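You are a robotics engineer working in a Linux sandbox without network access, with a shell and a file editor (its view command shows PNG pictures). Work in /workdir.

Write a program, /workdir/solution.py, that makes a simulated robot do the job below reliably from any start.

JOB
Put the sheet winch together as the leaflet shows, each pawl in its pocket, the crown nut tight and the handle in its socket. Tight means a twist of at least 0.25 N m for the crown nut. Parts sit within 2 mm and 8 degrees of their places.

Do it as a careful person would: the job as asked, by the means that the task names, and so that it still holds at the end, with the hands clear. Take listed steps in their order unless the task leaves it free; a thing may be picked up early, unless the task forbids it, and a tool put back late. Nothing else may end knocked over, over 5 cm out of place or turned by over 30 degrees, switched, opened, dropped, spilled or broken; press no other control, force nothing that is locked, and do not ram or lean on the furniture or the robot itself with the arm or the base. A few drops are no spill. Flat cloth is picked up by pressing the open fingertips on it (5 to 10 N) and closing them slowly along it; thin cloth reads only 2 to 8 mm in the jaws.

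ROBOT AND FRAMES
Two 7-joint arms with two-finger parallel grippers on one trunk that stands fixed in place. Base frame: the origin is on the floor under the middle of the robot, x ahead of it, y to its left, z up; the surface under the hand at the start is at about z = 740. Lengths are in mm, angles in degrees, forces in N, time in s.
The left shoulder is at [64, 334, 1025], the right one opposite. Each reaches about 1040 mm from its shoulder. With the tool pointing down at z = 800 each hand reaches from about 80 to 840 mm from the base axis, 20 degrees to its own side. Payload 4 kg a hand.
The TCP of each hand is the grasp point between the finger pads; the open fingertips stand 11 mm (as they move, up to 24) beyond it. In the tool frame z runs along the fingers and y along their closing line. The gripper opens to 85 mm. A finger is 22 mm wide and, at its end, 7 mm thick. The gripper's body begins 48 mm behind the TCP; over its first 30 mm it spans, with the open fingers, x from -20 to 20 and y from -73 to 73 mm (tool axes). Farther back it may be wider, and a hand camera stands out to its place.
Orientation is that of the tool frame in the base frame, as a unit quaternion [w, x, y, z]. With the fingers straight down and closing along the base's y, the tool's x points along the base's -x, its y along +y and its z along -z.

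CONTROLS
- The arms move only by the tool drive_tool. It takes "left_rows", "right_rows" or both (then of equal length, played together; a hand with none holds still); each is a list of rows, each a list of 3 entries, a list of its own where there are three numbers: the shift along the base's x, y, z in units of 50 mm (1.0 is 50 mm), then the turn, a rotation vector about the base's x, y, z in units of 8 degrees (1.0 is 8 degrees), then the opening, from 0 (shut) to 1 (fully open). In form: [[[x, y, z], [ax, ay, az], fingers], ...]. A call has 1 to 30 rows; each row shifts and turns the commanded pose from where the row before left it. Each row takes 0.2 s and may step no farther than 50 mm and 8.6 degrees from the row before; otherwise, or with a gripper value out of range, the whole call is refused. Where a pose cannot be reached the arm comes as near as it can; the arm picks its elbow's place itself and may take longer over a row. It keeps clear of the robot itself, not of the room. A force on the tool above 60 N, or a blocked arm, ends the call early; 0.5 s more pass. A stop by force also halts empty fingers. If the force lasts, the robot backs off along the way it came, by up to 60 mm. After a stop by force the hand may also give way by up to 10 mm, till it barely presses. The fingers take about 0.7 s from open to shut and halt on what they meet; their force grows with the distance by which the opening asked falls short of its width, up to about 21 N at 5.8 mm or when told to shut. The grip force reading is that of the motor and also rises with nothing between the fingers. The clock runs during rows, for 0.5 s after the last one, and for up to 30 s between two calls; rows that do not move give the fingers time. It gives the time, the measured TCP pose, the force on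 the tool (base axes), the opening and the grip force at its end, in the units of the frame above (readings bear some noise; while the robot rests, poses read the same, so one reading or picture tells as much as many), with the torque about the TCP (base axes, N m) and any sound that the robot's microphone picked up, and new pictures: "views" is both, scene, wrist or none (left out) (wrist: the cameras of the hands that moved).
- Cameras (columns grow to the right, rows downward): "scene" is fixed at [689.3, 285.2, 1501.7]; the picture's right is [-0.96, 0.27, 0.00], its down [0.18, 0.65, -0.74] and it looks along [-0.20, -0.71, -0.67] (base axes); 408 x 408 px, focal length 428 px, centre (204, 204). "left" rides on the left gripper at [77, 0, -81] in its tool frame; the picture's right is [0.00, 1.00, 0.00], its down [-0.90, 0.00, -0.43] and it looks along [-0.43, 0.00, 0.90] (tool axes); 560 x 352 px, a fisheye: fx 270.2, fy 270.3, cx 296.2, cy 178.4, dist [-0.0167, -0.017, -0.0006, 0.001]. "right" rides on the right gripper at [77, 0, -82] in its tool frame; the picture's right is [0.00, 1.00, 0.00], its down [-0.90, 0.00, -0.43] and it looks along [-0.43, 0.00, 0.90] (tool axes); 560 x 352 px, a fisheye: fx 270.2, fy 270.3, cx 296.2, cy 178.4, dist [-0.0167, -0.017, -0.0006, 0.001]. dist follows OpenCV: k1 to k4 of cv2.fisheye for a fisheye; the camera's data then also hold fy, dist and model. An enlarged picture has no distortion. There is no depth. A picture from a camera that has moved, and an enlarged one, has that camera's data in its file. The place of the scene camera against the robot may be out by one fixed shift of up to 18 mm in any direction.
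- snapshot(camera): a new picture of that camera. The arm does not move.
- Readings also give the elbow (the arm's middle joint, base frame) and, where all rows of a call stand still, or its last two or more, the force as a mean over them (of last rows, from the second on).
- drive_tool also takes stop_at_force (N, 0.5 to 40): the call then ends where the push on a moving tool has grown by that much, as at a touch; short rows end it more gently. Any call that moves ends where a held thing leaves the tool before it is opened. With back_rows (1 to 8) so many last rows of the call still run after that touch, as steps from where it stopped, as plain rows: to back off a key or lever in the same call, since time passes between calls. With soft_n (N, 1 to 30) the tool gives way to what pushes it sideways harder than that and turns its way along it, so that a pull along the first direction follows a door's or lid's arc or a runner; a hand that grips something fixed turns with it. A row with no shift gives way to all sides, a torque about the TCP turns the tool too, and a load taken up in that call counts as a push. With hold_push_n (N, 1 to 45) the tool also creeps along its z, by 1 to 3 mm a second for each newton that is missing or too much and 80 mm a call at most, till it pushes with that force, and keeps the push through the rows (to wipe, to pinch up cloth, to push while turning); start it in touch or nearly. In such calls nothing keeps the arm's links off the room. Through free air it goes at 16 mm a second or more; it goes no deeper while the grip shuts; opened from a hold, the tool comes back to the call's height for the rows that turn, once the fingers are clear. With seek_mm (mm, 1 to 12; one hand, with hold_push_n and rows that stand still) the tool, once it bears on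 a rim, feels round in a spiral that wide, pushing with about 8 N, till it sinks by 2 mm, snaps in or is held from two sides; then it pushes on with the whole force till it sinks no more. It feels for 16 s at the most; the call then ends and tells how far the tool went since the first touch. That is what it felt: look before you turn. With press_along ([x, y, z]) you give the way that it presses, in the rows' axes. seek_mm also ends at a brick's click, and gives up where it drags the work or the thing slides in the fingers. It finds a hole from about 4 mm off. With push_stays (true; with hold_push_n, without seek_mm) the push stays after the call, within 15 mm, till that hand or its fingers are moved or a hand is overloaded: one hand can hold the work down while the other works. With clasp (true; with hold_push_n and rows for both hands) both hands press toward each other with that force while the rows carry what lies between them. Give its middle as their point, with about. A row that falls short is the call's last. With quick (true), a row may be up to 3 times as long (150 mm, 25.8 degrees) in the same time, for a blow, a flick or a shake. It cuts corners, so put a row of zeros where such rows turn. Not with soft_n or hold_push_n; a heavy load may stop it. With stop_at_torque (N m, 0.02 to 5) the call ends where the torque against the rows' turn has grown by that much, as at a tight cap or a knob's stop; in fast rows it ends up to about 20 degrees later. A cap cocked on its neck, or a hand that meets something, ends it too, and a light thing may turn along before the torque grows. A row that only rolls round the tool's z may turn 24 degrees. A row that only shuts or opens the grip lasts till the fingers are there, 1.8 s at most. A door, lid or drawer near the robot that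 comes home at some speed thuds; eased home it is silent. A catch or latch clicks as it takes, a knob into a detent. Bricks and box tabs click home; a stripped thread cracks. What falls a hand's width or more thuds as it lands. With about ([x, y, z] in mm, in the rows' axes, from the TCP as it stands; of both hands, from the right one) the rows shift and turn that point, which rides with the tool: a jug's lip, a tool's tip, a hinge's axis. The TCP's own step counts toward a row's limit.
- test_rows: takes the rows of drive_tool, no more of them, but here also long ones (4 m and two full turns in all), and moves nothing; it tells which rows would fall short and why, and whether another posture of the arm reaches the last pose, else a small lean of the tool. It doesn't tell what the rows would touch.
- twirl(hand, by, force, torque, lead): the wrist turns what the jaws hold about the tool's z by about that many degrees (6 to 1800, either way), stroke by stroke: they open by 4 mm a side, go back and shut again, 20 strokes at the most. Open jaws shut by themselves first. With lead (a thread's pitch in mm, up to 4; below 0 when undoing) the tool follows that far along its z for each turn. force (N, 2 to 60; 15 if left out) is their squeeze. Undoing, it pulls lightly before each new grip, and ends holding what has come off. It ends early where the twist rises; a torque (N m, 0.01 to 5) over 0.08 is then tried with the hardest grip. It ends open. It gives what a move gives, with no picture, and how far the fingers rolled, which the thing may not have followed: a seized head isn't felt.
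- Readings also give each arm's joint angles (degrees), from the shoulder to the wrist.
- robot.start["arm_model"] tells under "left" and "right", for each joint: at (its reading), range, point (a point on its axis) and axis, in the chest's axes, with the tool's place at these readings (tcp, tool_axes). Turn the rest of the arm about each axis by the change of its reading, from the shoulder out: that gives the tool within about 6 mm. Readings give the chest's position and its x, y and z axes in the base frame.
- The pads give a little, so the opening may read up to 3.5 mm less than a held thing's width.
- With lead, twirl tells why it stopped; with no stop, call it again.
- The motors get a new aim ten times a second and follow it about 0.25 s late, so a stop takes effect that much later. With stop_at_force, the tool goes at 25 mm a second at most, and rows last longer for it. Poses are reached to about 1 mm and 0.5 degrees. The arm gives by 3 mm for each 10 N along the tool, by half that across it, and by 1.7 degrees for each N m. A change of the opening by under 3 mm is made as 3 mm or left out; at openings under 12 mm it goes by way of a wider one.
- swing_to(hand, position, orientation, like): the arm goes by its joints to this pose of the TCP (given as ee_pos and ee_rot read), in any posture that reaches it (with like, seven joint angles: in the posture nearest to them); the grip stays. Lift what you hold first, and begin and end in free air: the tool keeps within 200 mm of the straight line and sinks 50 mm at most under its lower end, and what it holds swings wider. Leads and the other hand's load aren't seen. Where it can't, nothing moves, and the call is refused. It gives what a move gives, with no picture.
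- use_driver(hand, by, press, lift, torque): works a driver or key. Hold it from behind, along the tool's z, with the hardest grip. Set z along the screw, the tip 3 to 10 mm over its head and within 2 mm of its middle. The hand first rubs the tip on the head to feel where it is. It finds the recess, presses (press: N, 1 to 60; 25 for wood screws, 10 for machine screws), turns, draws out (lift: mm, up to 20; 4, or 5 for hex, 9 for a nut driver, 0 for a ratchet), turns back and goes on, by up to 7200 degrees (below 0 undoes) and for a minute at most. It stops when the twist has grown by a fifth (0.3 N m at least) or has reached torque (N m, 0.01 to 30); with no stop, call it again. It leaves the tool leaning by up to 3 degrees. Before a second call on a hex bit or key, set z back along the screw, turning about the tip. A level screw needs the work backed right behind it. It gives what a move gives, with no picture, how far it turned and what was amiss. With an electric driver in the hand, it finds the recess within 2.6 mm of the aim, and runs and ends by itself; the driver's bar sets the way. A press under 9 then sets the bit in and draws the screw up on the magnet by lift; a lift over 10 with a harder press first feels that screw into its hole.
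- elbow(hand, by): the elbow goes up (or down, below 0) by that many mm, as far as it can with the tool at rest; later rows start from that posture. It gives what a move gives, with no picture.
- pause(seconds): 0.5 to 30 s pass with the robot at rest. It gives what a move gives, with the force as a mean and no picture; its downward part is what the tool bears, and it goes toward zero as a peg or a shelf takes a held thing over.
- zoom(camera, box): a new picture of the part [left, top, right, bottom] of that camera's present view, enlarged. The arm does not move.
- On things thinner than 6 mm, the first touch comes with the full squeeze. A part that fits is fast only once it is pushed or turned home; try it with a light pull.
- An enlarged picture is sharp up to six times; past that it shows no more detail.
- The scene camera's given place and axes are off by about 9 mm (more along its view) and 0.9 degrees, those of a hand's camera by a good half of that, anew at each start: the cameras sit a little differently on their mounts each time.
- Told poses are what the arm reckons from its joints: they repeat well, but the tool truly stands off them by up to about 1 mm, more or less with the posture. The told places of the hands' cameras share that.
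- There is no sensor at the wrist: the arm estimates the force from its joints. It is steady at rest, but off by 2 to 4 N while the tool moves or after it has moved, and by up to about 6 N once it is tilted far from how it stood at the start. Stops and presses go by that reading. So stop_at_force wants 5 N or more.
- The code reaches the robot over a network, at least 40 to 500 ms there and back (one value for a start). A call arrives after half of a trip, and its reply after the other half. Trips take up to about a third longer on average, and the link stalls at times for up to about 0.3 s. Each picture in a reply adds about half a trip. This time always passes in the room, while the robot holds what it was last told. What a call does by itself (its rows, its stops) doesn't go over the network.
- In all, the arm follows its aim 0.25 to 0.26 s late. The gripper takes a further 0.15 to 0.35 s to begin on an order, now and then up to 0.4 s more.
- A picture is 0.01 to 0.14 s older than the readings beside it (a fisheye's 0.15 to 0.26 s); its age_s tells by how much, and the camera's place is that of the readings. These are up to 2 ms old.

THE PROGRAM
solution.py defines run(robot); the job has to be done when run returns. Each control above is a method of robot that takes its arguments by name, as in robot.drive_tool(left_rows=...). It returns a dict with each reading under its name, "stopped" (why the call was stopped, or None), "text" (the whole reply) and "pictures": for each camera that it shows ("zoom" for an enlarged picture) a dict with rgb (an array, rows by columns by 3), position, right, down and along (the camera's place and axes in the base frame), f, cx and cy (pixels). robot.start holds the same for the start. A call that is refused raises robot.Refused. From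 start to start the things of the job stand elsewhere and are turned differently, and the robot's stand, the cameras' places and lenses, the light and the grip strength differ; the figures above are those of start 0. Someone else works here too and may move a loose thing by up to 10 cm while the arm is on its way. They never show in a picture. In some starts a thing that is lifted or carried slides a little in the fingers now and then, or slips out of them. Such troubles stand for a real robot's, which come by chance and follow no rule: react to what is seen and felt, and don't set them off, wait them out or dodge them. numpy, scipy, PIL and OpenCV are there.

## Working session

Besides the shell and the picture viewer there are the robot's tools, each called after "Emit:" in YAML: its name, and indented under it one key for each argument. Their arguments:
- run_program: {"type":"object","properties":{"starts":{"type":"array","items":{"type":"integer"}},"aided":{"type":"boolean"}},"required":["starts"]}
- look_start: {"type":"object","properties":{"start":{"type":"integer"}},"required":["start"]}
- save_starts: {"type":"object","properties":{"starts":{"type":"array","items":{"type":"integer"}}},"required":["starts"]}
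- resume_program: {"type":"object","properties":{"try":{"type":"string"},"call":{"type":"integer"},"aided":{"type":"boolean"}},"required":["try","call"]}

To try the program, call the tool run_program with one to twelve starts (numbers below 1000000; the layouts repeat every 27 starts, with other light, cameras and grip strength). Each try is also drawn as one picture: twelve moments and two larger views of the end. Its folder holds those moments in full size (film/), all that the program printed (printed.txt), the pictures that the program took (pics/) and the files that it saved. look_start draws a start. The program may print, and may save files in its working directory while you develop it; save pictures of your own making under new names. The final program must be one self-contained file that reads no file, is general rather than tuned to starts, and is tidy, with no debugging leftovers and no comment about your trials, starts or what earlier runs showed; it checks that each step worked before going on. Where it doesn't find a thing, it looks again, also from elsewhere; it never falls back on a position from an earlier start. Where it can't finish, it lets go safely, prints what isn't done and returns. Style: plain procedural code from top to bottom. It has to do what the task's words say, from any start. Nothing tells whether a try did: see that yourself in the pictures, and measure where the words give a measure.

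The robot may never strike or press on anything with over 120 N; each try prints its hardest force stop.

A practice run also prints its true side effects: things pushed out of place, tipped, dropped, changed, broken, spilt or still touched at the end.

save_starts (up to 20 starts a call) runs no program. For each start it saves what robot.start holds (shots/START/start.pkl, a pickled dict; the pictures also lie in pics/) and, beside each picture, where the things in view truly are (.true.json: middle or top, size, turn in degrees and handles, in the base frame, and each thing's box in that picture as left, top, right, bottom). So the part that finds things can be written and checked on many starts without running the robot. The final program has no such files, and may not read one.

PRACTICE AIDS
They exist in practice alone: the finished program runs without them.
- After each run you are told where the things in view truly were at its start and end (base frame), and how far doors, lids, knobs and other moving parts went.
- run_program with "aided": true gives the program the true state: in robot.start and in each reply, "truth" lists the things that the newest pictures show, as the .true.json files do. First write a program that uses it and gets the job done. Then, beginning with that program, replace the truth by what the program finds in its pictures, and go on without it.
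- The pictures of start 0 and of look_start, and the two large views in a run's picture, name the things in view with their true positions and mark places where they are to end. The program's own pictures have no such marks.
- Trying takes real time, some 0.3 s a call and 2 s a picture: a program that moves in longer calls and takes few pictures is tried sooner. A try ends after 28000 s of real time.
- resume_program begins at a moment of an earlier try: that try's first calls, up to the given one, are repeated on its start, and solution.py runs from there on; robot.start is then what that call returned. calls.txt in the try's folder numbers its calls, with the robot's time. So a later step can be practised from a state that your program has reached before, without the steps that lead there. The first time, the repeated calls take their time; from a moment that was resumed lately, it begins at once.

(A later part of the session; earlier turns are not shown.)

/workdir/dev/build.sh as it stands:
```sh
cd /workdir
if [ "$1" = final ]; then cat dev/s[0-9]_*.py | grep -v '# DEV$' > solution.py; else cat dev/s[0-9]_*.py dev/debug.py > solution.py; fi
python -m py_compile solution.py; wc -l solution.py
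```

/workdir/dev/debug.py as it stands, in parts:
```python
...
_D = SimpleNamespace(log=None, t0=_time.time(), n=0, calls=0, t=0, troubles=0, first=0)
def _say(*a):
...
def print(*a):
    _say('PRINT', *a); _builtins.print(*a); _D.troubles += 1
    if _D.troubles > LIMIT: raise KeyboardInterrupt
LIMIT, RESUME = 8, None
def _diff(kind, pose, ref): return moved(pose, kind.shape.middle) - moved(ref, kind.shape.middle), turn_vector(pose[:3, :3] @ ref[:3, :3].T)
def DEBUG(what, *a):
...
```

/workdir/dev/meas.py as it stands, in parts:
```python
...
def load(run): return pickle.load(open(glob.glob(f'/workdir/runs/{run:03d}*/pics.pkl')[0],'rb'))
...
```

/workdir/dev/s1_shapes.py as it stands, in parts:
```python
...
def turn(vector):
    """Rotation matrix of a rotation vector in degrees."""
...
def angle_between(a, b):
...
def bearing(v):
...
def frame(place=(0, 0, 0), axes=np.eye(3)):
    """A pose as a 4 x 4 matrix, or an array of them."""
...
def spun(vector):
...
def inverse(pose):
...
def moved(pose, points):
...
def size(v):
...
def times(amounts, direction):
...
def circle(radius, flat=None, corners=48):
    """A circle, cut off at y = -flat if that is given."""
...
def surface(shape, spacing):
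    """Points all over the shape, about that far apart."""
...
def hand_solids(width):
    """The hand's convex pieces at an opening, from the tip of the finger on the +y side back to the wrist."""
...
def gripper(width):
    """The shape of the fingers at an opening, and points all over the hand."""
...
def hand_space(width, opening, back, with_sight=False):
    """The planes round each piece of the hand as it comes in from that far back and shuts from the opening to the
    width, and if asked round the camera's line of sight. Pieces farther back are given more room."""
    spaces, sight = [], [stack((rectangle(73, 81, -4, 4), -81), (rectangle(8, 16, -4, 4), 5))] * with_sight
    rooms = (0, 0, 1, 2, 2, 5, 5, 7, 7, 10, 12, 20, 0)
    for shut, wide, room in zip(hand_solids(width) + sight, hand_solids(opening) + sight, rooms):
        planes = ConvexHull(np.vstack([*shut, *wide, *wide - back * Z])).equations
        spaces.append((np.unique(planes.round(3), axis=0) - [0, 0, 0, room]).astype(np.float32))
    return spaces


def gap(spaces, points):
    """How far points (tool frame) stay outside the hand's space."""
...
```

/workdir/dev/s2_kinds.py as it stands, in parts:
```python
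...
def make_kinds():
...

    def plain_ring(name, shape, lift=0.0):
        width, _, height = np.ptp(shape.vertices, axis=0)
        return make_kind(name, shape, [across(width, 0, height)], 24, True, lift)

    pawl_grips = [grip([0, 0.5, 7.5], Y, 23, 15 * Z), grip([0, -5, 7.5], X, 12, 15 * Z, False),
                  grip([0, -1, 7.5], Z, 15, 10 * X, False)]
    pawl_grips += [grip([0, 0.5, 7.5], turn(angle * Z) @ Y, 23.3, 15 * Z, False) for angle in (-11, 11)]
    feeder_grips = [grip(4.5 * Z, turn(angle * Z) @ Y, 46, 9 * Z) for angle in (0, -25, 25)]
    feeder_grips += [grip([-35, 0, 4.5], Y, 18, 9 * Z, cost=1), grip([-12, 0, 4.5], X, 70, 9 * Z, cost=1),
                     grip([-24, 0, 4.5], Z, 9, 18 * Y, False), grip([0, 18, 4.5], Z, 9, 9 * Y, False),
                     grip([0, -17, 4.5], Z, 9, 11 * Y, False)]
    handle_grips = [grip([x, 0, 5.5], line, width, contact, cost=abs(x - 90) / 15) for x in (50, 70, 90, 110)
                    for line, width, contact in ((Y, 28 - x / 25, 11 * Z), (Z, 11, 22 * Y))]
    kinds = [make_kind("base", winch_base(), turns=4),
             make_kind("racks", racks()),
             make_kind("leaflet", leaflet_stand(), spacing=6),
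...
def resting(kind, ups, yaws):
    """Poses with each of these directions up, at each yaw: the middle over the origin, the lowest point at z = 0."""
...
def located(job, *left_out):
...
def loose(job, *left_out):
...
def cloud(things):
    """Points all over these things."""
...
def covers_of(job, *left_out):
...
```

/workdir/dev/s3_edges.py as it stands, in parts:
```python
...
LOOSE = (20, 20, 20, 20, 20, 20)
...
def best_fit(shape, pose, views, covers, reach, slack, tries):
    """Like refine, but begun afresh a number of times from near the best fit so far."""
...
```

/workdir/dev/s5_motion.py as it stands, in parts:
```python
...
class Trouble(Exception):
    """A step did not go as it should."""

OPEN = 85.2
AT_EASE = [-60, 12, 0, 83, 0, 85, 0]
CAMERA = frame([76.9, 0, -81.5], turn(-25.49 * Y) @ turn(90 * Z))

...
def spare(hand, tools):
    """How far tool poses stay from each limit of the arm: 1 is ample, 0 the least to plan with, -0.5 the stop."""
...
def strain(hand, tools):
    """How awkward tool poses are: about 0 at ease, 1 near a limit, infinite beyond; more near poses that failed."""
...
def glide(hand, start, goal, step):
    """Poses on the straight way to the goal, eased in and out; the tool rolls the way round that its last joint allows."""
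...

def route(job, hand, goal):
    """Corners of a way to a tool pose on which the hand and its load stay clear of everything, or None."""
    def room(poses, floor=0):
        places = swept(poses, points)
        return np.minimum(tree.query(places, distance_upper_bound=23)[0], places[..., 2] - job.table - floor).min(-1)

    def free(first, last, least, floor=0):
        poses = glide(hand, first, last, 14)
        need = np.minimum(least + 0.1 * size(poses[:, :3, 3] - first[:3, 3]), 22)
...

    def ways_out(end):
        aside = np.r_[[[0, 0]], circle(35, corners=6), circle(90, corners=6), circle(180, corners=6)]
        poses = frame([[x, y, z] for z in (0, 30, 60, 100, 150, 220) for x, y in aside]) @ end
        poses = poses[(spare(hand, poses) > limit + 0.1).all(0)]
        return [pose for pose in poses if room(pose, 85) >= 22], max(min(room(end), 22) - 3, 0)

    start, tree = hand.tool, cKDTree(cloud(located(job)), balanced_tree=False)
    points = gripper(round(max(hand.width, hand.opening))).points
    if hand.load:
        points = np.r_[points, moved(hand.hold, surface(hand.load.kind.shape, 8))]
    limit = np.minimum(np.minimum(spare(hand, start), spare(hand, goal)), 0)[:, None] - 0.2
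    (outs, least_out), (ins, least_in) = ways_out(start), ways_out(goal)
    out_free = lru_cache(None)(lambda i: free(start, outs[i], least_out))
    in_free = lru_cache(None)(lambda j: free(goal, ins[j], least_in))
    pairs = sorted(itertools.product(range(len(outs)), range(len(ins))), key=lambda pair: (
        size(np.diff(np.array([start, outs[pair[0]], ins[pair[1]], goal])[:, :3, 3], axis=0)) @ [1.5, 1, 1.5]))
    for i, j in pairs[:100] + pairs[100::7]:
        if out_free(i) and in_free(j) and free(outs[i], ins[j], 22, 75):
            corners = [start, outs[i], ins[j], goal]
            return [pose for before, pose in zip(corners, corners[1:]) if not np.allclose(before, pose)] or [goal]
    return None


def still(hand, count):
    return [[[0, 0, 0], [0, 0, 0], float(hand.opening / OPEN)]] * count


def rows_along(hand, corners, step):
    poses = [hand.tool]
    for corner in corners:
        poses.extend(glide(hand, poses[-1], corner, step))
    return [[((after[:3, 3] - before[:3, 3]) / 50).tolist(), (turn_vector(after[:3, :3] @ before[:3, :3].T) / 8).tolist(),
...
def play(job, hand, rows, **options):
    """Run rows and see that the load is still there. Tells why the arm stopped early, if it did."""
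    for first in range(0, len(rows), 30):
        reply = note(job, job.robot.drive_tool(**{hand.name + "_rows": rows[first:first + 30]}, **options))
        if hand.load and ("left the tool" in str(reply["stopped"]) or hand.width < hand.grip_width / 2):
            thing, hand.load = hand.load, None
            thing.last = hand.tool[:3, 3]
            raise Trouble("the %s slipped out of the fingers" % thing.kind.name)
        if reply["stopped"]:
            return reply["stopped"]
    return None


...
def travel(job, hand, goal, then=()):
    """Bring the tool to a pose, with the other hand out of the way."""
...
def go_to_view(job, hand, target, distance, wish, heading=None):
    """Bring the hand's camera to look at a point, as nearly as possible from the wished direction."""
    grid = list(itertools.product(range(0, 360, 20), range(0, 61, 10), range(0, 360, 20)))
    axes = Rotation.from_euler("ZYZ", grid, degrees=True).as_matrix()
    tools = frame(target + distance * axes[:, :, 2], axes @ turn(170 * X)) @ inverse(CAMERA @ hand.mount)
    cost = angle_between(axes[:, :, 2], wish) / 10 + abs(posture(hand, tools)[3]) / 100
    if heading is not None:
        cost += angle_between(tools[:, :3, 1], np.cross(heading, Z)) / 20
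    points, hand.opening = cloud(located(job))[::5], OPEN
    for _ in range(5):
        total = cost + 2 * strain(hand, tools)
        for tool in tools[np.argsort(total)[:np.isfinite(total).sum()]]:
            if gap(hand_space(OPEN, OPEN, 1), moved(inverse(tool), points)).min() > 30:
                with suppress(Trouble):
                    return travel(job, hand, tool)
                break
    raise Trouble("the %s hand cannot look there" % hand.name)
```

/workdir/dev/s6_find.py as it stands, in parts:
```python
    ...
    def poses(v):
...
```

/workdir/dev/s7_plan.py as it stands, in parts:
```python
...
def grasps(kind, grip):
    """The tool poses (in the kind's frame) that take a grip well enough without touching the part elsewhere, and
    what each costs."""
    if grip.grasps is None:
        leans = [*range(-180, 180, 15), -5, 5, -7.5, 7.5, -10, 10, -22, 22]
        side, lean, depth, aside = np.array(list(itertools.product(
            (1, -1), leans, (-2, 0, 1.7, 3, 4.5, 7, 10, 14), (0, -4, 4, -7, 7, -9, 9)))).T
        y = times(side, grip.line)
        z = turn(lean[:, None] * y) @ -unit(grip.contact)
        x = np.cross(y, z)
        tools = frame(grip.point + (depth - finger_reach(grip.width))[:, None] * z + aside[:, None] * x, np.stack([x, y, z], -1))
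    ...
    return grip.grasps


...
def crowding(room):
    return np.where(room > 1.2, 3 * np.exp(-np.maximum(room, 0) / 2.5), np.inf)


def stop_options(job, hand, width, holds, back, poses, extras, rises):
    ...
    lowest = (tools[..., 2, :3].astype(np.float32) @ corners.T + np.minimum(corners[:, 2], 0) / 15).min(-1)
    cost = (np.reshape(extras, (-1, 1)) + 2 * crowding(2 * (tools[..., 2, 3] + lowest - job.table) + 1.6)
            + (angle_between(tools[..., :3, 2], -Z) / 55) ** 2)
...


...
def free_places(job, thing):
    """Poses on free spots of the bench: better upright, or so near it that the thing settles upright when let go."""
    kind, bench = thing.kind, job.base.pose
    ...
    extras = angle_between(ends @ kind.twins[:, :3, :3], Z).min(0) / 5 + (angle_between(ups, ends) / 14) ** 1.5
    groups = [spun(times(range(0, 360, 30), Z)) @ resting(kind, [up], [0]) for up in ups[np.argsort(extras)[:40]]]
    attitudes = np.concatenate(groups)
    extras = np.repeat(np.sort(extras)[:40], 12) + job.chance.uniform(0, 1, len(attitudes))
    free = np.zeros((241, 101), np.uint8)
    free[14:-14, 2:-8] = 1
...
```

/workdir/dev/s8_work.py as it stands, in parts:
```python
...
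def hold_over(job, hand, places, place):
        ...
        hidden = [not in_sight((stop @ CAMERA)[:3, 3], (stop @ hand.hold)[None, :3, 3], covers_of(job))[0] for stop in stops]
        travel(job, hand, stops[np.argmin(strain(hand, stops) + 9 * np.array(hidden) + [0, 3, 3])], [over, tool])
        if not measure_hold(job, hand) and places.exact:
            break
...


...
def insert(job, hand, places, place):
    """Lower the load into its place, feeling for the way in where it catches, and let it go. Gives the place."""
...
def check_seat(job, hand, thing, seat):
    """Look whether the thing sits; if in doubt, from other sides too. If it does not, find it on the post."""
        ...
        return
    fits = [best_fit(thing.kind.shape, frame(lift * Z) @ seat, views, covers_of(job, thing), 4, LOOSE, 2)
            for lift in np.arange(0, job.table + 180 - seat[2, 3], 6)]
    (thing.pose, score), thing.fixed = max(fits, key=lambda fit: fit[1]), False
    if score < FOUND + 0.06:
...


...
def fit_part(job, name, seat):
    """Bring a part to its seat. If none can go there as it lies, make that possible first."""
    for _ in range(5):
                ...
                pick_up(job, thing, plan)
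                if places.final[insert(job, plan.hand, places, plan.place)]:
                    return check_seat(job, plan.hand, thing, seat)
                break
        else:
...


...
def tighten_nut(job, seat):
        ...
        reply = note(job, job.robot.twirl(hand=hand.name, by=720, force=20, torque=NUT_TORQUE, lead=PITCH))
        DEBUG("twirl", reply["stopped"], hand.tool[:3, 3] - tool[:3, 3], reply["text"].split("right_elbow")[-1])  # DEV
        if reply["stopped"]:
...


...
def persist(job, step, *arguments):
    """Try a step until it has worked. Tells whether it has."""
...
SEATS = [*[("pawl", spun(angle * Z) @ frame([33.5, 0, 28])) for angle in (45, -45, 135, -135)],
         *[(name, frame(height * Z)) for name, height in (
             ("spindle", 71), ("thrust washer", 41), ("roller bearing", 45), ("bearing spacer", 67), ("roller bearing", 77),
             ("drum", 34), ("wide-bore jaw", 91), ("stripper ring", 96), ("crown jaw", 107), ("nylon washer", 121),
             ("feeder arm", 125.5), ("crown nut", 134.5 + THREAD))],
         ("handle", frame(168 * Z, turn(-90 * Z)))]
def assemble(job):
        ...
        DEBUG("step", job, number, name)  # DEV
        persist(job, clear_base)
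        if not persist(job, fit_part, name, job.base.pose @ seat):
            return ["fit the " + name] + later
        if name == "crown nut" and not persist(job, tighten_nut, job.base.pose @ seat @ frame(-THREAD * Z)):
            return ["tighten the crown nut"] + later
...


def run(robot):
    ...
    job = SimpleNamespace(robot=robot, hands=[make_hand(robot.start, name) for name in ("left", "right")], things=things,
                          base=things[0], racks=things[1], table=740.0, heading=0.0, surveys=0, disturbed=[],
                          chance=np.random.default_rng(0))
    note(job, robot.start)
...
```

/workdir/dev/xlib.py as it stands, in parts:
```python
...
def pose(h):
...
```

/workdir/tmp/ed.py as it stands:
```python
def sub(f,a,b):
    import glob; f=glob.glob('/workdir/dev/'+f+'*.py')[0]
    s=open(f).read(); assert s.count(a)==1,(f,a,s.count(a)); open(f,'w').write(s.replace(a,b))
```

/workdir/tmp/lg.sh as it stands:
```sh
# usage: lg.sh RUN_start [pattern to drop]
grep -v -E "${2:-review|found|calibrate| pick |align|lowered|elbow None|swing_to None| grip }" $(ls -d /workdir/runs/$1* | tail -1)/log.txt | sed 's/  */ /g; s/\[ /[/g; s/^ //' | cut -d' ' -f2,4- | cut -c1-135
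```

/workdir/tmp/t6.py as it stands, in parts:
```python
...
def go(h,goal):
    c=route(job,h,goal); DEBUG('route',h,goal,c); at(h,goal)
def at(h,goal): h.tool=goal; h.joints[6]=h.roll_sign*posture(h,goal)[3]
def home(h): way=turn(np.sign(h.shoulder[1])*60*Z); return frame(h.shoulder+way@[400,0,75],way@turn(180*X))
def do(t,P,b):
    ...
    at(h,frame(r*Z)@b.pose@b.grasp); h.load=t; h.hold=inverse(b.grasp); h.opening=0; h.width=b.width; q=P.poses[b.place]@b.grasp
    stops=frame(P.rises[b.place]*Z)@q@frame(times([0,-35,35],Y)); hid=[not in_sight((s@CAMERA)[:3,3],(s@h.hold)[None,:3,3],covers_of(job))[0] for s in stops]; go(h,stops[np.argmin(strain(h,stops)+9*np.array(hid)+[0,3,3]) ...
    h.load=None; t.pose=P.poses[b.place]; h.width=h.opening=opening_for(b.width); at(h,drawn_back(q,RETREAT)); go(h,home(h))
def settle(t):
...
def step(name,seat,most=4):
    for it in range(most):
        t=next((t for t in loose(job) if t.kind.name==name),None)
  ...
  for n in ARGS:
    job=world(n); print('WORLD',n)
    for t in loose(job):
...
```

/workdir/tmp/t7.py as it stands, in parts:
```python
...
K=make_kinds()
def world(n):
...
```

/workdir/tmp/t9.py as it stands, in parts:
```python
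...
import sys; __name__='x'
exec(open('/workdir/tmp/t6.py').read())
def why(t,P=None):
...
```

```bash
cd /workdir && export OMP_NUM_THREADS=1 && grep -A16 "WORLD 41" tmp/o1.txt | sed 's/.* t0 //; s/  */ /g' | cut -c1-150 | grep " plan\|^plan"; cat > tmp/t10.py <<'E'
import sys; sys.argv=['x']
exec(open('/workdir/tmp/t9.py').read())
job=world(36); t=next(t for t in loose(job) if t.kind.name=='feeder arm'); why(t)
job=world(49); t=next(t for t in loose(job) if t.kind.name=='feeder arm'); settle(t); P=free_places(job,t); why(t,P); print(np.c_[P.poses[::12,2,:3],P.extras[::12]][:40].round(1).tolist()); print(t.kind.rests)
E
python tmp/t10.py 2>&1 | cut -c1-1200
```

```text
plan pawl left cost 5.65 w 23.0 lean 21 21 hold [ 9. 0. 26.2] at [336.8 470.4 775.2] to [551.1 471.7 768. ] [0. 0. 1.]
plan pawl left cost 5.92 w 23.0 lean 21 21 hold [ 9. 0. 26.2] at [599.5 239.2 775.2] to [584.6 438.2 768. ] [0. 0. 1.]
plan pawl left cost 4.49 w 23.0 lean 0 0 hold [ 4. 0. 24.2] at [553.8 202. 771.7] to [517.6 438.2 768. ] [0. 0. 1.]
feeder arm bench [76.8  3.9 14.7] low 0.1 x [-0.4  0.9 -0.1] base [650. -30.] [('base', 0)]
   w 46.0 [0.  0.  4.5] 2590 l 627 room -5.8/0 | r 0 room -99.0/0
   w 46.0 [0.  0.  4.5] 2064 l 603 room -5.7/0 | r 462 room -6.2/9
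   w 46.0 [0.  0.  4.5] 2074 l 512 room -4.8/3 | r 364 room -11.6/2
   w 18.0 [-35.    0.    4.5] 1346 l 221 room 0.3/3 | r 0 room -99.0/0
   w 70.0 [-12.    0.    4.5] 2476 l 601 room -6.7/6 | r 284 room -1.5/6
   w 9.0 [-24.    0.    4.5] 1748 l 0 room -99.0/0 | r 0 room -99.0/0
   w 9.0 [ 0.  18.   4.5] 2228 l 0 room -99.0/0 | r 0 room -99.0/0
   w 9.0 [  0.  -17.    4.5] 2482 l 0 room -99.0/0 | r 0 room -99.0/0
feeder arm bench [ 38.3 157.4  17.5] low 0.0 x [-0.3  1.   0. ] base [650. -30.] [('racks', 22), ('pawl', 16)]
   w 46.0 [0.  0.  4.5] 2590 l 86 room 5.5/1 | lput 391405 room 71.0/0 | r 0 room -99.0/0 | rput 378227 room 51.7/0
   w 46.0 [0.  0.  4.5] 2064 l 70 room -0.4/1 | lput 363187 room 78.9/1 | r 0 room -99.0/0 | rput 330591 room 56.7/0
   w 46.0 [0.  0.  4.5] 2074 l 94 room 5.0/1 | lput 345449 room 71.4/0 | r 10 room 4.5/1 | rput 360904 room 61.2/0
   w 18.0 [-35.    0.    4.5] 1346 l 55 room 6.6/1 | lput 322919 room 82.0/0 | r 0 room -99.0/0 | rput 315063 room 63.4/0
   w 70.0 [-12.    0.    4.5] 2476 l 70 room 22.5/0 | lput 370765 room 85.0/0 | r 28 room 19.2/2 | rput 365843 room 48.7/2
   w 9.0 [-24.    0.    4.5] 1748 l 0 room -99.0/0 | lput 168581 room 81.1/0 | r 0 room -99.0/0 | rput 175997 room 55.0/0
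   w 9.0 [ 0.  18.   4.5] 2228 l 0 room -99.0/0 | lput 224561 room 89.2/0 | r 0 room -99.0/0 | rput 230374 room 61.8/4
   w 9.0 [  0.  -17.    4.5] 2482 l 0 room -99.0/0 | lput 146521 room 97.0/0 | r 0 room -99.0/0 | rput 159797 room 69.6/0
[[-0.4, 0.0, 0.9, 11.8], [-0.3, 0.1, 1.0, 12.7], [-0.5, -0.1, 0.9, 12.4], [-0.5, 0.1, 0.8, 12.5], [-0.1, -0.2, 1.0, 13.1], [-0.1, 0.2, 1.0, 13.6], [0.0, 0.0, 1.0, 13.6], [-0.7, -0.2, 0.7, 13.6], [-0.7, 0.2, 0.7, 13.8], [-0.5, 0.4, 0.7, 14.1], [-0.2, 0.5, 0.9, 14.5], [-0.2, -0.5, 0.9, 15.0], [-0.5, -0.5, 0.7, 14.9], [0.1, -0.3, 0.9, 15.8], [0.3, 0.1, 1.0, 16.4], [-0.9, 0.1, 0.5, 16.3], [-0.8, -0.4, 0.5, 16.7], [-0.3, -0.7, 0.7, 16.8], [-0.2, 0.7, 0.7, 17.3], [0.2, 0.4, 0.9, 17.0], [-0.7, 0.5, 0.4, 17.2], [0.3, -0.5, 0.8, 18.2], [0.0, 0.7, 0.7, 17.7], [-0.6, -0.7, 0.5, 18.4], [-0.5, 0.7, 0.5, 18.6], [0.4, -0.2, 0.9, 18.3], [0.5, 0.2, 0.9, 18.4], [0.1, -0.7, 0.7, 18.8], [-0.9, -0.2, 0.3, 18.5], [-0.9, 0.4, 0.2, 18.6], [-0.6, 0.8, 0.2, 19.8], [0.3, 0.8, 0.5, 19.3], [-0.1, 0.8, 0.5, 20.5], [-0.8, -0.5, 0.2, 19.9], [0.4, 0.6, 0.7, 19.8], [-0.0, 0.9, 0.5, 21.8], [0.6, -0.4, 0.7, 21.4], [0.7, 0.0, 0.7, 21.1], [0.7, 0.3, 0.7, 21.7], [0.3, 1.0, -0.0, 25.1]]
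[[-0.  -0.  -1. ]
 [-0.4  0.   0.9]
 [ 0.3  1.  -0. ]
 [ 0.3 -1.  -0. ]
 [-0.1  0.8  0.5]
 [-0.  -0.9  0.5]
 [ 1.   0.   0. ]
 [-1.   0.1  0. ]]
```

```bash
cd /workdir && export OMP_NUM_THREADS=1 && python - <<'E'
exec(open('tmp/ed.py').read())
sub('s2','for angle in (0, -25, 25)]','for angle in (0, -25, 25, -48, 48)]')
sub('s1','''Pieces farther back are given more room."""''','''Gaps count for less farther back."""''')
sub('s1','''    rooms = (0, 0, 1, 2, 2, 5, 5, 7, 7, 10, 12, 20, 0)
    for shut, wide, room in zip(hand_solids(width) + sight, hand_solids(opening) + sight, rooms):''','''    cautions = (1, 1, 1.2, 1.4, 1.4, 2, 2, 2.5, 2.5, 4, 5, 8, 1)
    for shut, wide, caution in zip(hand_solids(width) + sight, hand_solids(opening) + sight, cautions):''')
sub('s1',' - [0, 0, 0, room])',' / caution)')
sub('s7','3 * np.exp(-np.maximum(room, 0) / 2.5), np.inf)','7 / np.maximum(room, 1) ** 2, np.inf)')
sub('s7','2 * crowding(2 * (tools[..., 2, 3] + lowest - job.table) + 1.6)','crowding(tools[..., 2, 3] + lowest - job.table + 1.4)')
sub('s5','''    points, hand.opening = cloud(located(job))[::5], OPEN
''','''    tree, hand.opening = cKDTree(cloud(located(job))[::5]), OPEN
''')
sub('s5','gap(hand_space(OPEN, OPEN, 1), moved(inverse(tool), points)).min() > 30','tree.query(moved(tool, gripper(OPEN).points), distance_upper_bound=40)[0].min() > 35')
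sub('s5','circle(35, corners=6), circle(90, corners=6), circle(180, corners=6)','circle(35, corners=6), circle(90, corners=16), circle(180, corners=12)')
sub('s5','pairs[:100] + pairs[100::7]','pairs[:100] + pairs[100::11]')
sub('s7','''    groups = [spun(times(range(0, 360, 30), Z)) @ resting(kind, [up], [0]) for up in ups[np.argsort(extras)[:40]]]
    attitudes = np.concatenate(groups)
    extras = np.repeat(np.sort(extras)[:40], 12) + job.chance.uniform(0, 1, len(attitudes))
''','''    kept = np.union1d(range(len(kind.rests)), np.argsort(extras)[:36])
    attitudes = np.concatenate([spun(times(range(0, 360, 30), Z)) @ resting(kind, [up], [0]) for up in ups[kept]])
    extras = (np.repeat(extras[kept], 12) + job.chance.uniform(0, 1, len(attitudes))
              + angle_between((bench @ attitudes)[:, :3, 1], job.seat[:3, 1]) / 60)
''')
sub('s7','''better upright, or so near it that the thing settles upright when let go."""''','''better those from which the thing settles upright, and turned like the
    seat that is to be filled."""''')
sub('s8','''        travel(job, hand, stops[np.argmin(strain(hand, stops) + 9 * np.array(hidden) + [0, 3, 3])], [over, tool])
''','''        stops = stops[np.argsort(strain(hand, stops) + 9 * np.array(hidden) + [0, 3, 3])]
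        travel(job, hand, next((stop for stop in stops if route(job, hand, stop)), over), [over, tool])
''')
sub('s8','''        persist(job, clear_base)
        if not persist(job, fit_part, name, job.base.pose @ seat):''','''        job.seat = job.base.pose @ seat
        persist(job, clear_base)
        if not persist(job, fit_part, name, job.seat):''')
sub('s8','tighten_nut, job.base.pose @ seat @ frame','tighten_nut, job.seat @ frame')
sub('s8','surveys=0, disturbed=[],\n                          chance','surveys=0, disturbed=[],\n                          seat=None, chance')
s=open('tmp/t6.py').read()
s=s.replace("go(h,stops[np.argmin(strain(h,stops)+9*np.array(hid)+[0,3,3])])","stops=stops[np.argsort(strain(h,stops)+9*np.array(hid)+[0,3,3])]; go(h,next((s for s in stops if route(job,h,s)),stops[0]))")
s=s.replace("    for it in range(most):","    job.seat=seat\n    for it in range(most):").replace("print('WORLD',n)","print('WORLD',n); job.seat=job.base.pose")
open('tmp/t6.py','w').write(s)
E
cat > tmp/t11.py <<'E'
"dropped parts: every rest of every kind at random spots"
import sys; __name__='x'
exec(open('/workdir/tmp/t6.py').read()); _D.log=open('/workdir/tmp/t11_%s.log'%ARGS[0],'w')
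rng=np.random.default_rng(int(ARGS[0])); job=world(ARGS[0]); done=set()
for name,seat in SEATS:
    seat=job.base.pose@seat; t=next(t for t in loose(job) if t.kind.name==name); out=[]
    for up in t.kind.rests if name not in done else []:
        while True:
            t.pose=job.base.pose@frame([rng.uniform(-150,200),rng.uniform(-300,300),0])@spun(rng.uniform(0,360)*Z)@resting(t.kind,[up],[0])[0]; t.fixed=False
            if cKDTree(cloud([t])[:-1]).query(cloud(located(job,t)))[0].min()>25: break
        _say('CASE',name,up); out.append('%s:%s'%(up,step(name,seat,5)))
    done.add(name); t.pose=seat; t.fixed=True
    if out: print(name,*out,flush=True)
E
(python tmp/t6.py 36 41 49 52 > tmp/o1.txt 2>&1 &  python tmp/t11.py 32 > tmp/o2.txt 2>&1; wait); cat tmp/o1.txt | grep -v -E " plan |NO PLAN" | sed 's/.* t0 //; s/  */ /g' | cut -c1-150; sed 's/  */ /g' tmp/o2.txt
```

```text
WORLD 36
ASIDE feeder arm left cost 26.08 w 18.0 lean 65 64 hold [-31.8 0. 9.3] at [728.6 -30.4 787.5] to [521.9 107.5 764.5] [-0.1 0.2 1. ]
 => clear feeder arm True
 => handle 1
WORLD 41
ASIDE handle left cost 10.19 w 24.4 lean 1 7 hold [ 4.7 0. -11.1] at [631.2 510.2 769.6] to [636.1 169.7 756. ] [0. 0. 1.]
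 => clear handle True
ASIDE pawl left cost 11.57 w 12.0 lean 5 4 hold [ 9.5 0. 21. ] at [473.1 379.1 769.3] to [689.4 116.6 740. ] [0. 0. 1.]
 => pawl 1
ASIDE pawl left cost 9.61 w 12.0 lean 0 0 hold [ 5.5 0. 21.5] at [447.9 562. 769. ] to [706.5 133.7 740. ] [0. 0. 1.]
ASIDE pawl left cost 9.81 w 23.3 lean 4 4 hold [-0. 0. 21.2] at [704.8 134.3 768.6] to [759.5 186.7 740. ] [0. 0. 1.]
ASIDE pawl left cost 9.37 w 23.3 lean 4 4 hold [-0. 0. 21.2] at [757.8 187.3 768.6] to [688.8 116. 740. ] [0. 0. 1.]
 => pawl 3
 => pawl FAIL pawl at [537.4 632.6 742.8] up [1. 0.2 0. ]
NO ROUTE left [573.3 416. 827.4] [ 259.7 676.3 1099.8] [ 0. -0. -1.]
WORLD 49
ASIDE pawl left cost 8.32 w 23.3 lean 0 0 hold [ 0. 0. 19.7] at [725. 391.1 767.2] to [519.8 44.6 740. ] [0. 0. 1.]
 => pawl 1
ASIDE feeder arm left cost 31.1 w 46.0 lean 59 29 hold [ 8.3 0. 24. ] at [680.8 151.2 762.4] to [536.5 145. 787. ] [1. 0. 0.]
ASIDE feeder arm right cost 17.86 w 46.0 lean 50 44 hold [ 1.5 -5.1 31.7] at [521.5 149.4 796.5] to [524.6 -66.8 764.5] [-0.1 0.2 1. ]
 => feeder arm 2
 => handle 1
WORLD 52
NO ROUTE right [676.2 -3.1 834.7] [ 260.1 -676.4 1099.8] [-0. -0. -1.]
pawl [ 1. -0.2 -0. ]:1 [0. 0. 1.]:0 [ 0.1 1. -0. ]:1 [-0. -1. -0.]:1
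spindle [-0.4 0.9 0. ]:0 [ 0. 0. -1.]:1 [0. 0. 1.]:0
thrust washer [-0. -0. 1.]:0 [ 0.9 -0.4 0. ]:0
roller bearing [0. 0. 1.]:0 [ 0.9 -0.4 0. ]:0
bearing spacer [0. 0. 1.]:0 [-0.7 -0.8 -0. ]:0
drum [-0. -0. 1.]:0 [-0. -0. -1.]:FAIL drum at [ 643.8 -204.2 768.5] up [ 0. 0. -1.] [-0.8 -0.4 -0.4]:1
wide-bore jaw [-0. -0. 1.]:0 [ 0. -0. -1.]:1
stripper ring [0. 0. 1.]:0 [ 0.6 -0.8 0. ]:0
crown jaw [-0. -0. 1.]:0 [ 0. -0. -1.]:1
nylon washer [-0. -0. 1.]:0 [-1. 0.2 -0. ]:0
feeder arm [-0. -0. -1.]:2 [-0.4 0. 0.9]:0 [ 0.3 1. -0. ]:1 [ 0.3 -1. -0. ]:0 [-0.1 0.8 0.5]:0 [-0. -0.9 0.5]:0 [1. 0. 0.]:1 [-1. 0.1 0. ]:1
crown nut [-0. -0. 1.]:0 [ 0. -1. 0.]:0
handle [-0. 1. 0.1]:1 [-0. -1. 0.1]:0 [-0.1 0. 1. ]:0 [ 0.4 0. -0.9]:1
```

```bash
cd /workdir && export OMP_NUM_THREADS=1 && python - <<'E'
exec(open('tmp/ed.py').read())
sub('s7','-22, 22]','-22, 22, -112, 112]')
s=open('tmp/t6.py').read()
s=s.replace("DEBUG('route',h,goal,c); at(h,goal)","""DEBUG('route',h,goal,c)
    if c is None: pickle.dump(([(t.kind.name,t.pose) for t in job.things],{k:(v.kind.name if k=='load' and v else v) for k,v in vars(h).items()},goal),open('/workdir/tmp/noroute_%s.pkl'%h.name,'wb'))
    at(h,goal)""")
open('tmp/t6.py','w').write(s)
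E
(timeout 100 python tmp/t6.py 41 > tmp/o1.txt 2>&1 &  timeout 30 python tmp/t6.py 52 > tmp/o2.txt 2>&1; wait); sed 's/.* t0 //; s/  */ /g' tmp/o1.txt | cut -c1-150 | grep "^plan" | head -5
cat > tmp/t12.py <<'E'
import sys; __name__='x'
exec(open('/workdir/tmp/t6.py').read())
for side in ARGS:
    T,h,goal=pickle.load(open('/workdir/tmp/noroute_%s.pkl'%side,'rb')); h=SimpleNamespace(**h); job=SimpleNamespace(table=740,things=[SimpleNamespace(kind=K[k],pose=p) for k,p in T])
    if h.load: h.load=SimpleNamespace(kind=K[h.load])
    src=open('/workdir/dev/s5_motion.py').read(); src=src[src.index('def route'):src.index('def still')].replace("    return None","    print('x',start[:3,0],'z',start[:3,2],'spare',spare(hand,start),'outs',len(outs),least_out,[(outs[i]-start)[:3,3].round() for i in range(len(outs)) if out_free(i)][:6],'ins',len(ins),sum(map(in_free,range(len(ins))))); print(room(glide(hand,start,frame(150*Z)@start,14)), spare(hand,frame(100*Z)@start))")
    exec(src); print(route(job,h,goal) is not None)
E
python tmp/t12.py left right
```

```text
plan pawl left cost 4.49 w 23.0 lean 0 0 hold [ 4. 0. 24.2] at [687.9 120.3 771.7] to [551.1 471.7 768. ] [0. 0. 1.]
plan pawl left cost 7.2 w 23.0 lean 7 7 hold [-0. 0. 26.2] at [692.3 115.6 773.5] to [584.6 438.2 768. ] [0. 0. 1.]
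plan pawl left cost 4.56 w 23.0 lean 0 0 hold [ 4. 0. 24.2] at [553.8 202. 771.7] to [517.6 438.2 768. ] [0. 0. 1.]
plan spindle left cost 1.74 w 20.0 lean 9 9 hold [ 6.5 0. 56.8] at [740.6 414.1 853.2] to [551.1 438.2 811. ] [0. 0. 1.]
plan thrust washer left cost 7.21 w 51.0 lean 45 45 hold [ 7. 0. 16.5] at [367. 770.5 775.5] to [551.1 438.2 784. ] [0. 0. 1.]
x [ 0.5 -0.5 -0.7] z [-0.5  0.5 -0.7] spare [ 3.7 13.2  2.8  7.1  2.2  6.5] outs 47 14.237317739131843 [array([ 18., -30.,  60.])] ins 151 151
[ 17.2  17.2  17.3  17.2  19.2  19.8  22.2 161.7 175.3 189.  202.6 212.8 216.2] [ 3.  13.6  2.7  7.9  0.6  6.3]
False
x [-0.7 -0.7  0. ] z [ 0.  0. -1.] spare [ 1.3 14.4  3.7  5.5  5.4  0.2] outs 37 5.078118197930731 [array([-18.,  30.,  60.])] ins 151 151
[  8.2   9.   16.   16.   16.   18.   19.6 166.7 180.3 194.  207.6 217.8 221.2] [-0.3 15.2  3.7  7.1  2.3  0.2]
False
```

```bash
cd /workdir && export OMP_NUM_THREADS=1 && python - <<'E'
s=open('dev/s5_motion.py').read()
a=s.index('    def ways_out(end):'); b=s.index('def still(')
s=s[:a]+'''    def ways_out(end):
        aside = np.r_[[[0, 0]], circle(35, corners=8), circle(90, corners=16), circle(180, corners=8)]
        places = end[:3, 3] + [[x, y, z] for z in (0, 30, 60, 100, 150, 220) for x, y in aside]
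        swing = bearing(places - hand.shoulder) - bearing(end[:3, 3] - hand.shoulder)
        poses = frame(places, turn(times(swing, Z)) @ end[:3, :3])
        poses = [pose for pose in poses[(spare(hand, poses) > limit + 0.1).all(0)] if room(pose, 85) >= 22]
        least = max(min(room(end), 22) - 3, 0)
        return poses, lru_cache(None)(lambda k: free(end, poses[k], min(least, 8)))

    def connect(first, last, depth):
        (outs, out_free), (ins, in_free) = ways_out(first), ways_out(last)
        pairs = sorted(itertools.product(range(len(outs)), range(len(ins))), key=lambda pair: (
            size(np.diff(np.array([first, outs[pair[0]], ins[pair[1]], last])[:, :3, 3], axis=0)) @ [1.5, 1, 1.5]))
        for tried, (i, j) in enumerate((i, j) for i, j in pairs if out_free(i) and in_free(j)):
            if tried % (1 + tried // 30) == 0 and free(outs[i], ins[j], 22, 75):
                return [first, outs[i], ins[j], last]
        for i, j in job.chance.permutation([(i, j) for i, j in pairs if out_free(i) and in_free(j)])[:4 * depth]:
            between = connect(outs[i], ins[j], depth - 1)
            if between:
                return [first, *between, last]
        return None

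    tree, points = cKDTree(cloud(located(job)), balanced_tree=False), gripper(round(max(hand.width, hand.opening))).points
    if hand.load:
        points = np.r_[points, moved(hand.hold, surface(hand.load.kind.shape, 8))]
    limit = np.minimum(np.minimum(spare(hand, hand.tool), spare(hand, goal)), 0)[:, None] - 0.2
    corners = connect(hand.tool, goal, 1)
    return corners and ([pose for before, pose in zip(corners, corners[1:]) if not np.allclose(before, pose)] or [goal])


'''+s[b:]
open('dev/s5_motion.py','w').write(s)
E
cat > tmp/t12.py <<'E'
import sys; __name__='x'
exec(open('/workdir/tmp/t6.py').read())
for side in ARGS:
    T,h,goal=pickle.load(open('/workdir/tmp/noroute_%s.pkl'%side,'rb')); h=SimpleNamespace(**h); job=SimpleNamespace(table=740,chance=np.random.default_rng(0),things=[SimpleNamespace(kind=K[k],pose=p) for k,p in T])
    if h.load: h.load=SimpleNamespace(kind=K[h.load])
    t=time.time(); r=route(job,h,goal); print(r and np.array(r)[:,:3,3].round().tolist(),time.time()-t)
E
python tmp/t12.py left right
(python tmp/t11.py 27 > tmp/o1.txt 2>&1 &  python tmp/t11.py 48 > tmp/o2.txt 2>&1; wait); cat tmp/o1.txt tmp/o2.txt | sed 's/  */ /g' | grep -E "FAIL|:[2-9]"; grep -c "NO ROUTE" tmp/t11_*.log
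```

```text
[[573.0, 416.0, 927.0], [260.0, 676.0, 1100.0]] 0.37645435333251953
[[651.0, 22.0, 935.0], [260.0, -676.0, 1100.0]] 0.37927675247192383
pawl [ 1. -0.2 -0. ]:1 [0. 0. 1.]:0 [ 0.1 1. -0. ]:1 [-0. -1. -0.]:3
drum [-0. -0. 1.]:0 [-0. -0. -1.]:FAIL drum at [ 598.5 -256.4 768.5] up [ 0. 0. -1.] [-0.8 -0.4 -0.4]:0
drum [-0. -0. 1.]:0 [-0. -0. -1.]:FAIL drum at [ 506. -226.9 768.5] up [ 0. 0. -1.] [-0.8 -0.4 -0.4]:0
nylon washer [-0. -0. 1.]:FAIL nylon washer at [ 842.7 -406.6 741.9] up [0. 0. 1.] [-1. 0.2 -0. ]:0
feeder arm [-0. -0. -1.]:2 [-0.4 0. 0.9]:0 [ 0.3 1. -0. ]:1 [ 0.3 -1. -0. ]:0 [-0.1 0.8 0.5]:0 [-0. -0.9 0.5]:0 [1. 0. 0.]:1 [-1. 0.1 0. ]:1
tmp/t11_27.log:1
tmp/t11_32.log:2
tmp/t11_48.log:0
```

```bash
cd /workdir && tail -1 runs/018_start32/log.txt | cut -c1-30; tail -1 runs/018_start31/log.txt | cut -c1-30; python - <<'E'
exec(open('tmp/ed.py').read())
sub('s8','''    fits = [best_fit(thing.kind.shape, frame(lift * Z) @ seat, views, covers_of(job, thing), 4, LOOSE, 2)
            for lift in np.arange(0, job.table + 180 - seat[2, 3], 6)]
''','''    guesses = [*frame(times(np.arange(0, job.table + 180 - seat[2, 3], 6), Z)) @ seat,
               *seat @ spun(times(np.arange(0, 360, 360 if thing.kind.round else 400 / thing.kind.shape.radius), Z))]
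    fits = [best_fit(thing.kind.shape, guess, views, covers_of(job, thing), 5, LOOSE, 2) for guess in guesses]
''')
sub('s8','''                if places.final[insert(job, plan.hand, places, plan.place)]:
                    return check_seat(job, plan.hand, thing, seat)
''','''                try:
                    plan.place = insert(job, plan.hand, places, plan.place)
                except Slip:
                    if size(thing.last[:2] - seat[:2, 3]) > 25:
                        raise
                if places.final[plan.place]:
                    return check_seat(job, plan.hand, thing, seat)
''')
sub('s8','''"""Bring a part to its seat. If none can go there as it lies, make that possible first."""''','''"""Bring a part to its seat. If none can go there as it lies, make that possible first. One that slips out of the
    fingers right over its seat may have dropped into it."""''')
sub('s5','''

OPEN = 85.2''','''

class Slip(Trouble):
    """The load is gone from the fingers."""


OPEN = 85.2''')
sub('s5','''thing.last = hand.tool[:3, 3]
            raise Trouble(''','''thing.last = (hand.tool @ hand.hold)[:3, 3]
            raise Slip(''')
sub('s8',', reply["text"].split("right_elbow")[-1])  # DEV',')  # DEV')
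sub('debug','LIMIT, RESUME = 8','LIMIT, RESUME = 9')
sub('debug',"_D.troubles += 1\n","_D.troubles += 4 if 'no ' in str(a) else 1\n")
E
sh dev/build.sh
```

```text
1840 c1191 t1681 PRINT Trying 
 935 c401 t616 PRINT Trying ag
1714 solution.py
```

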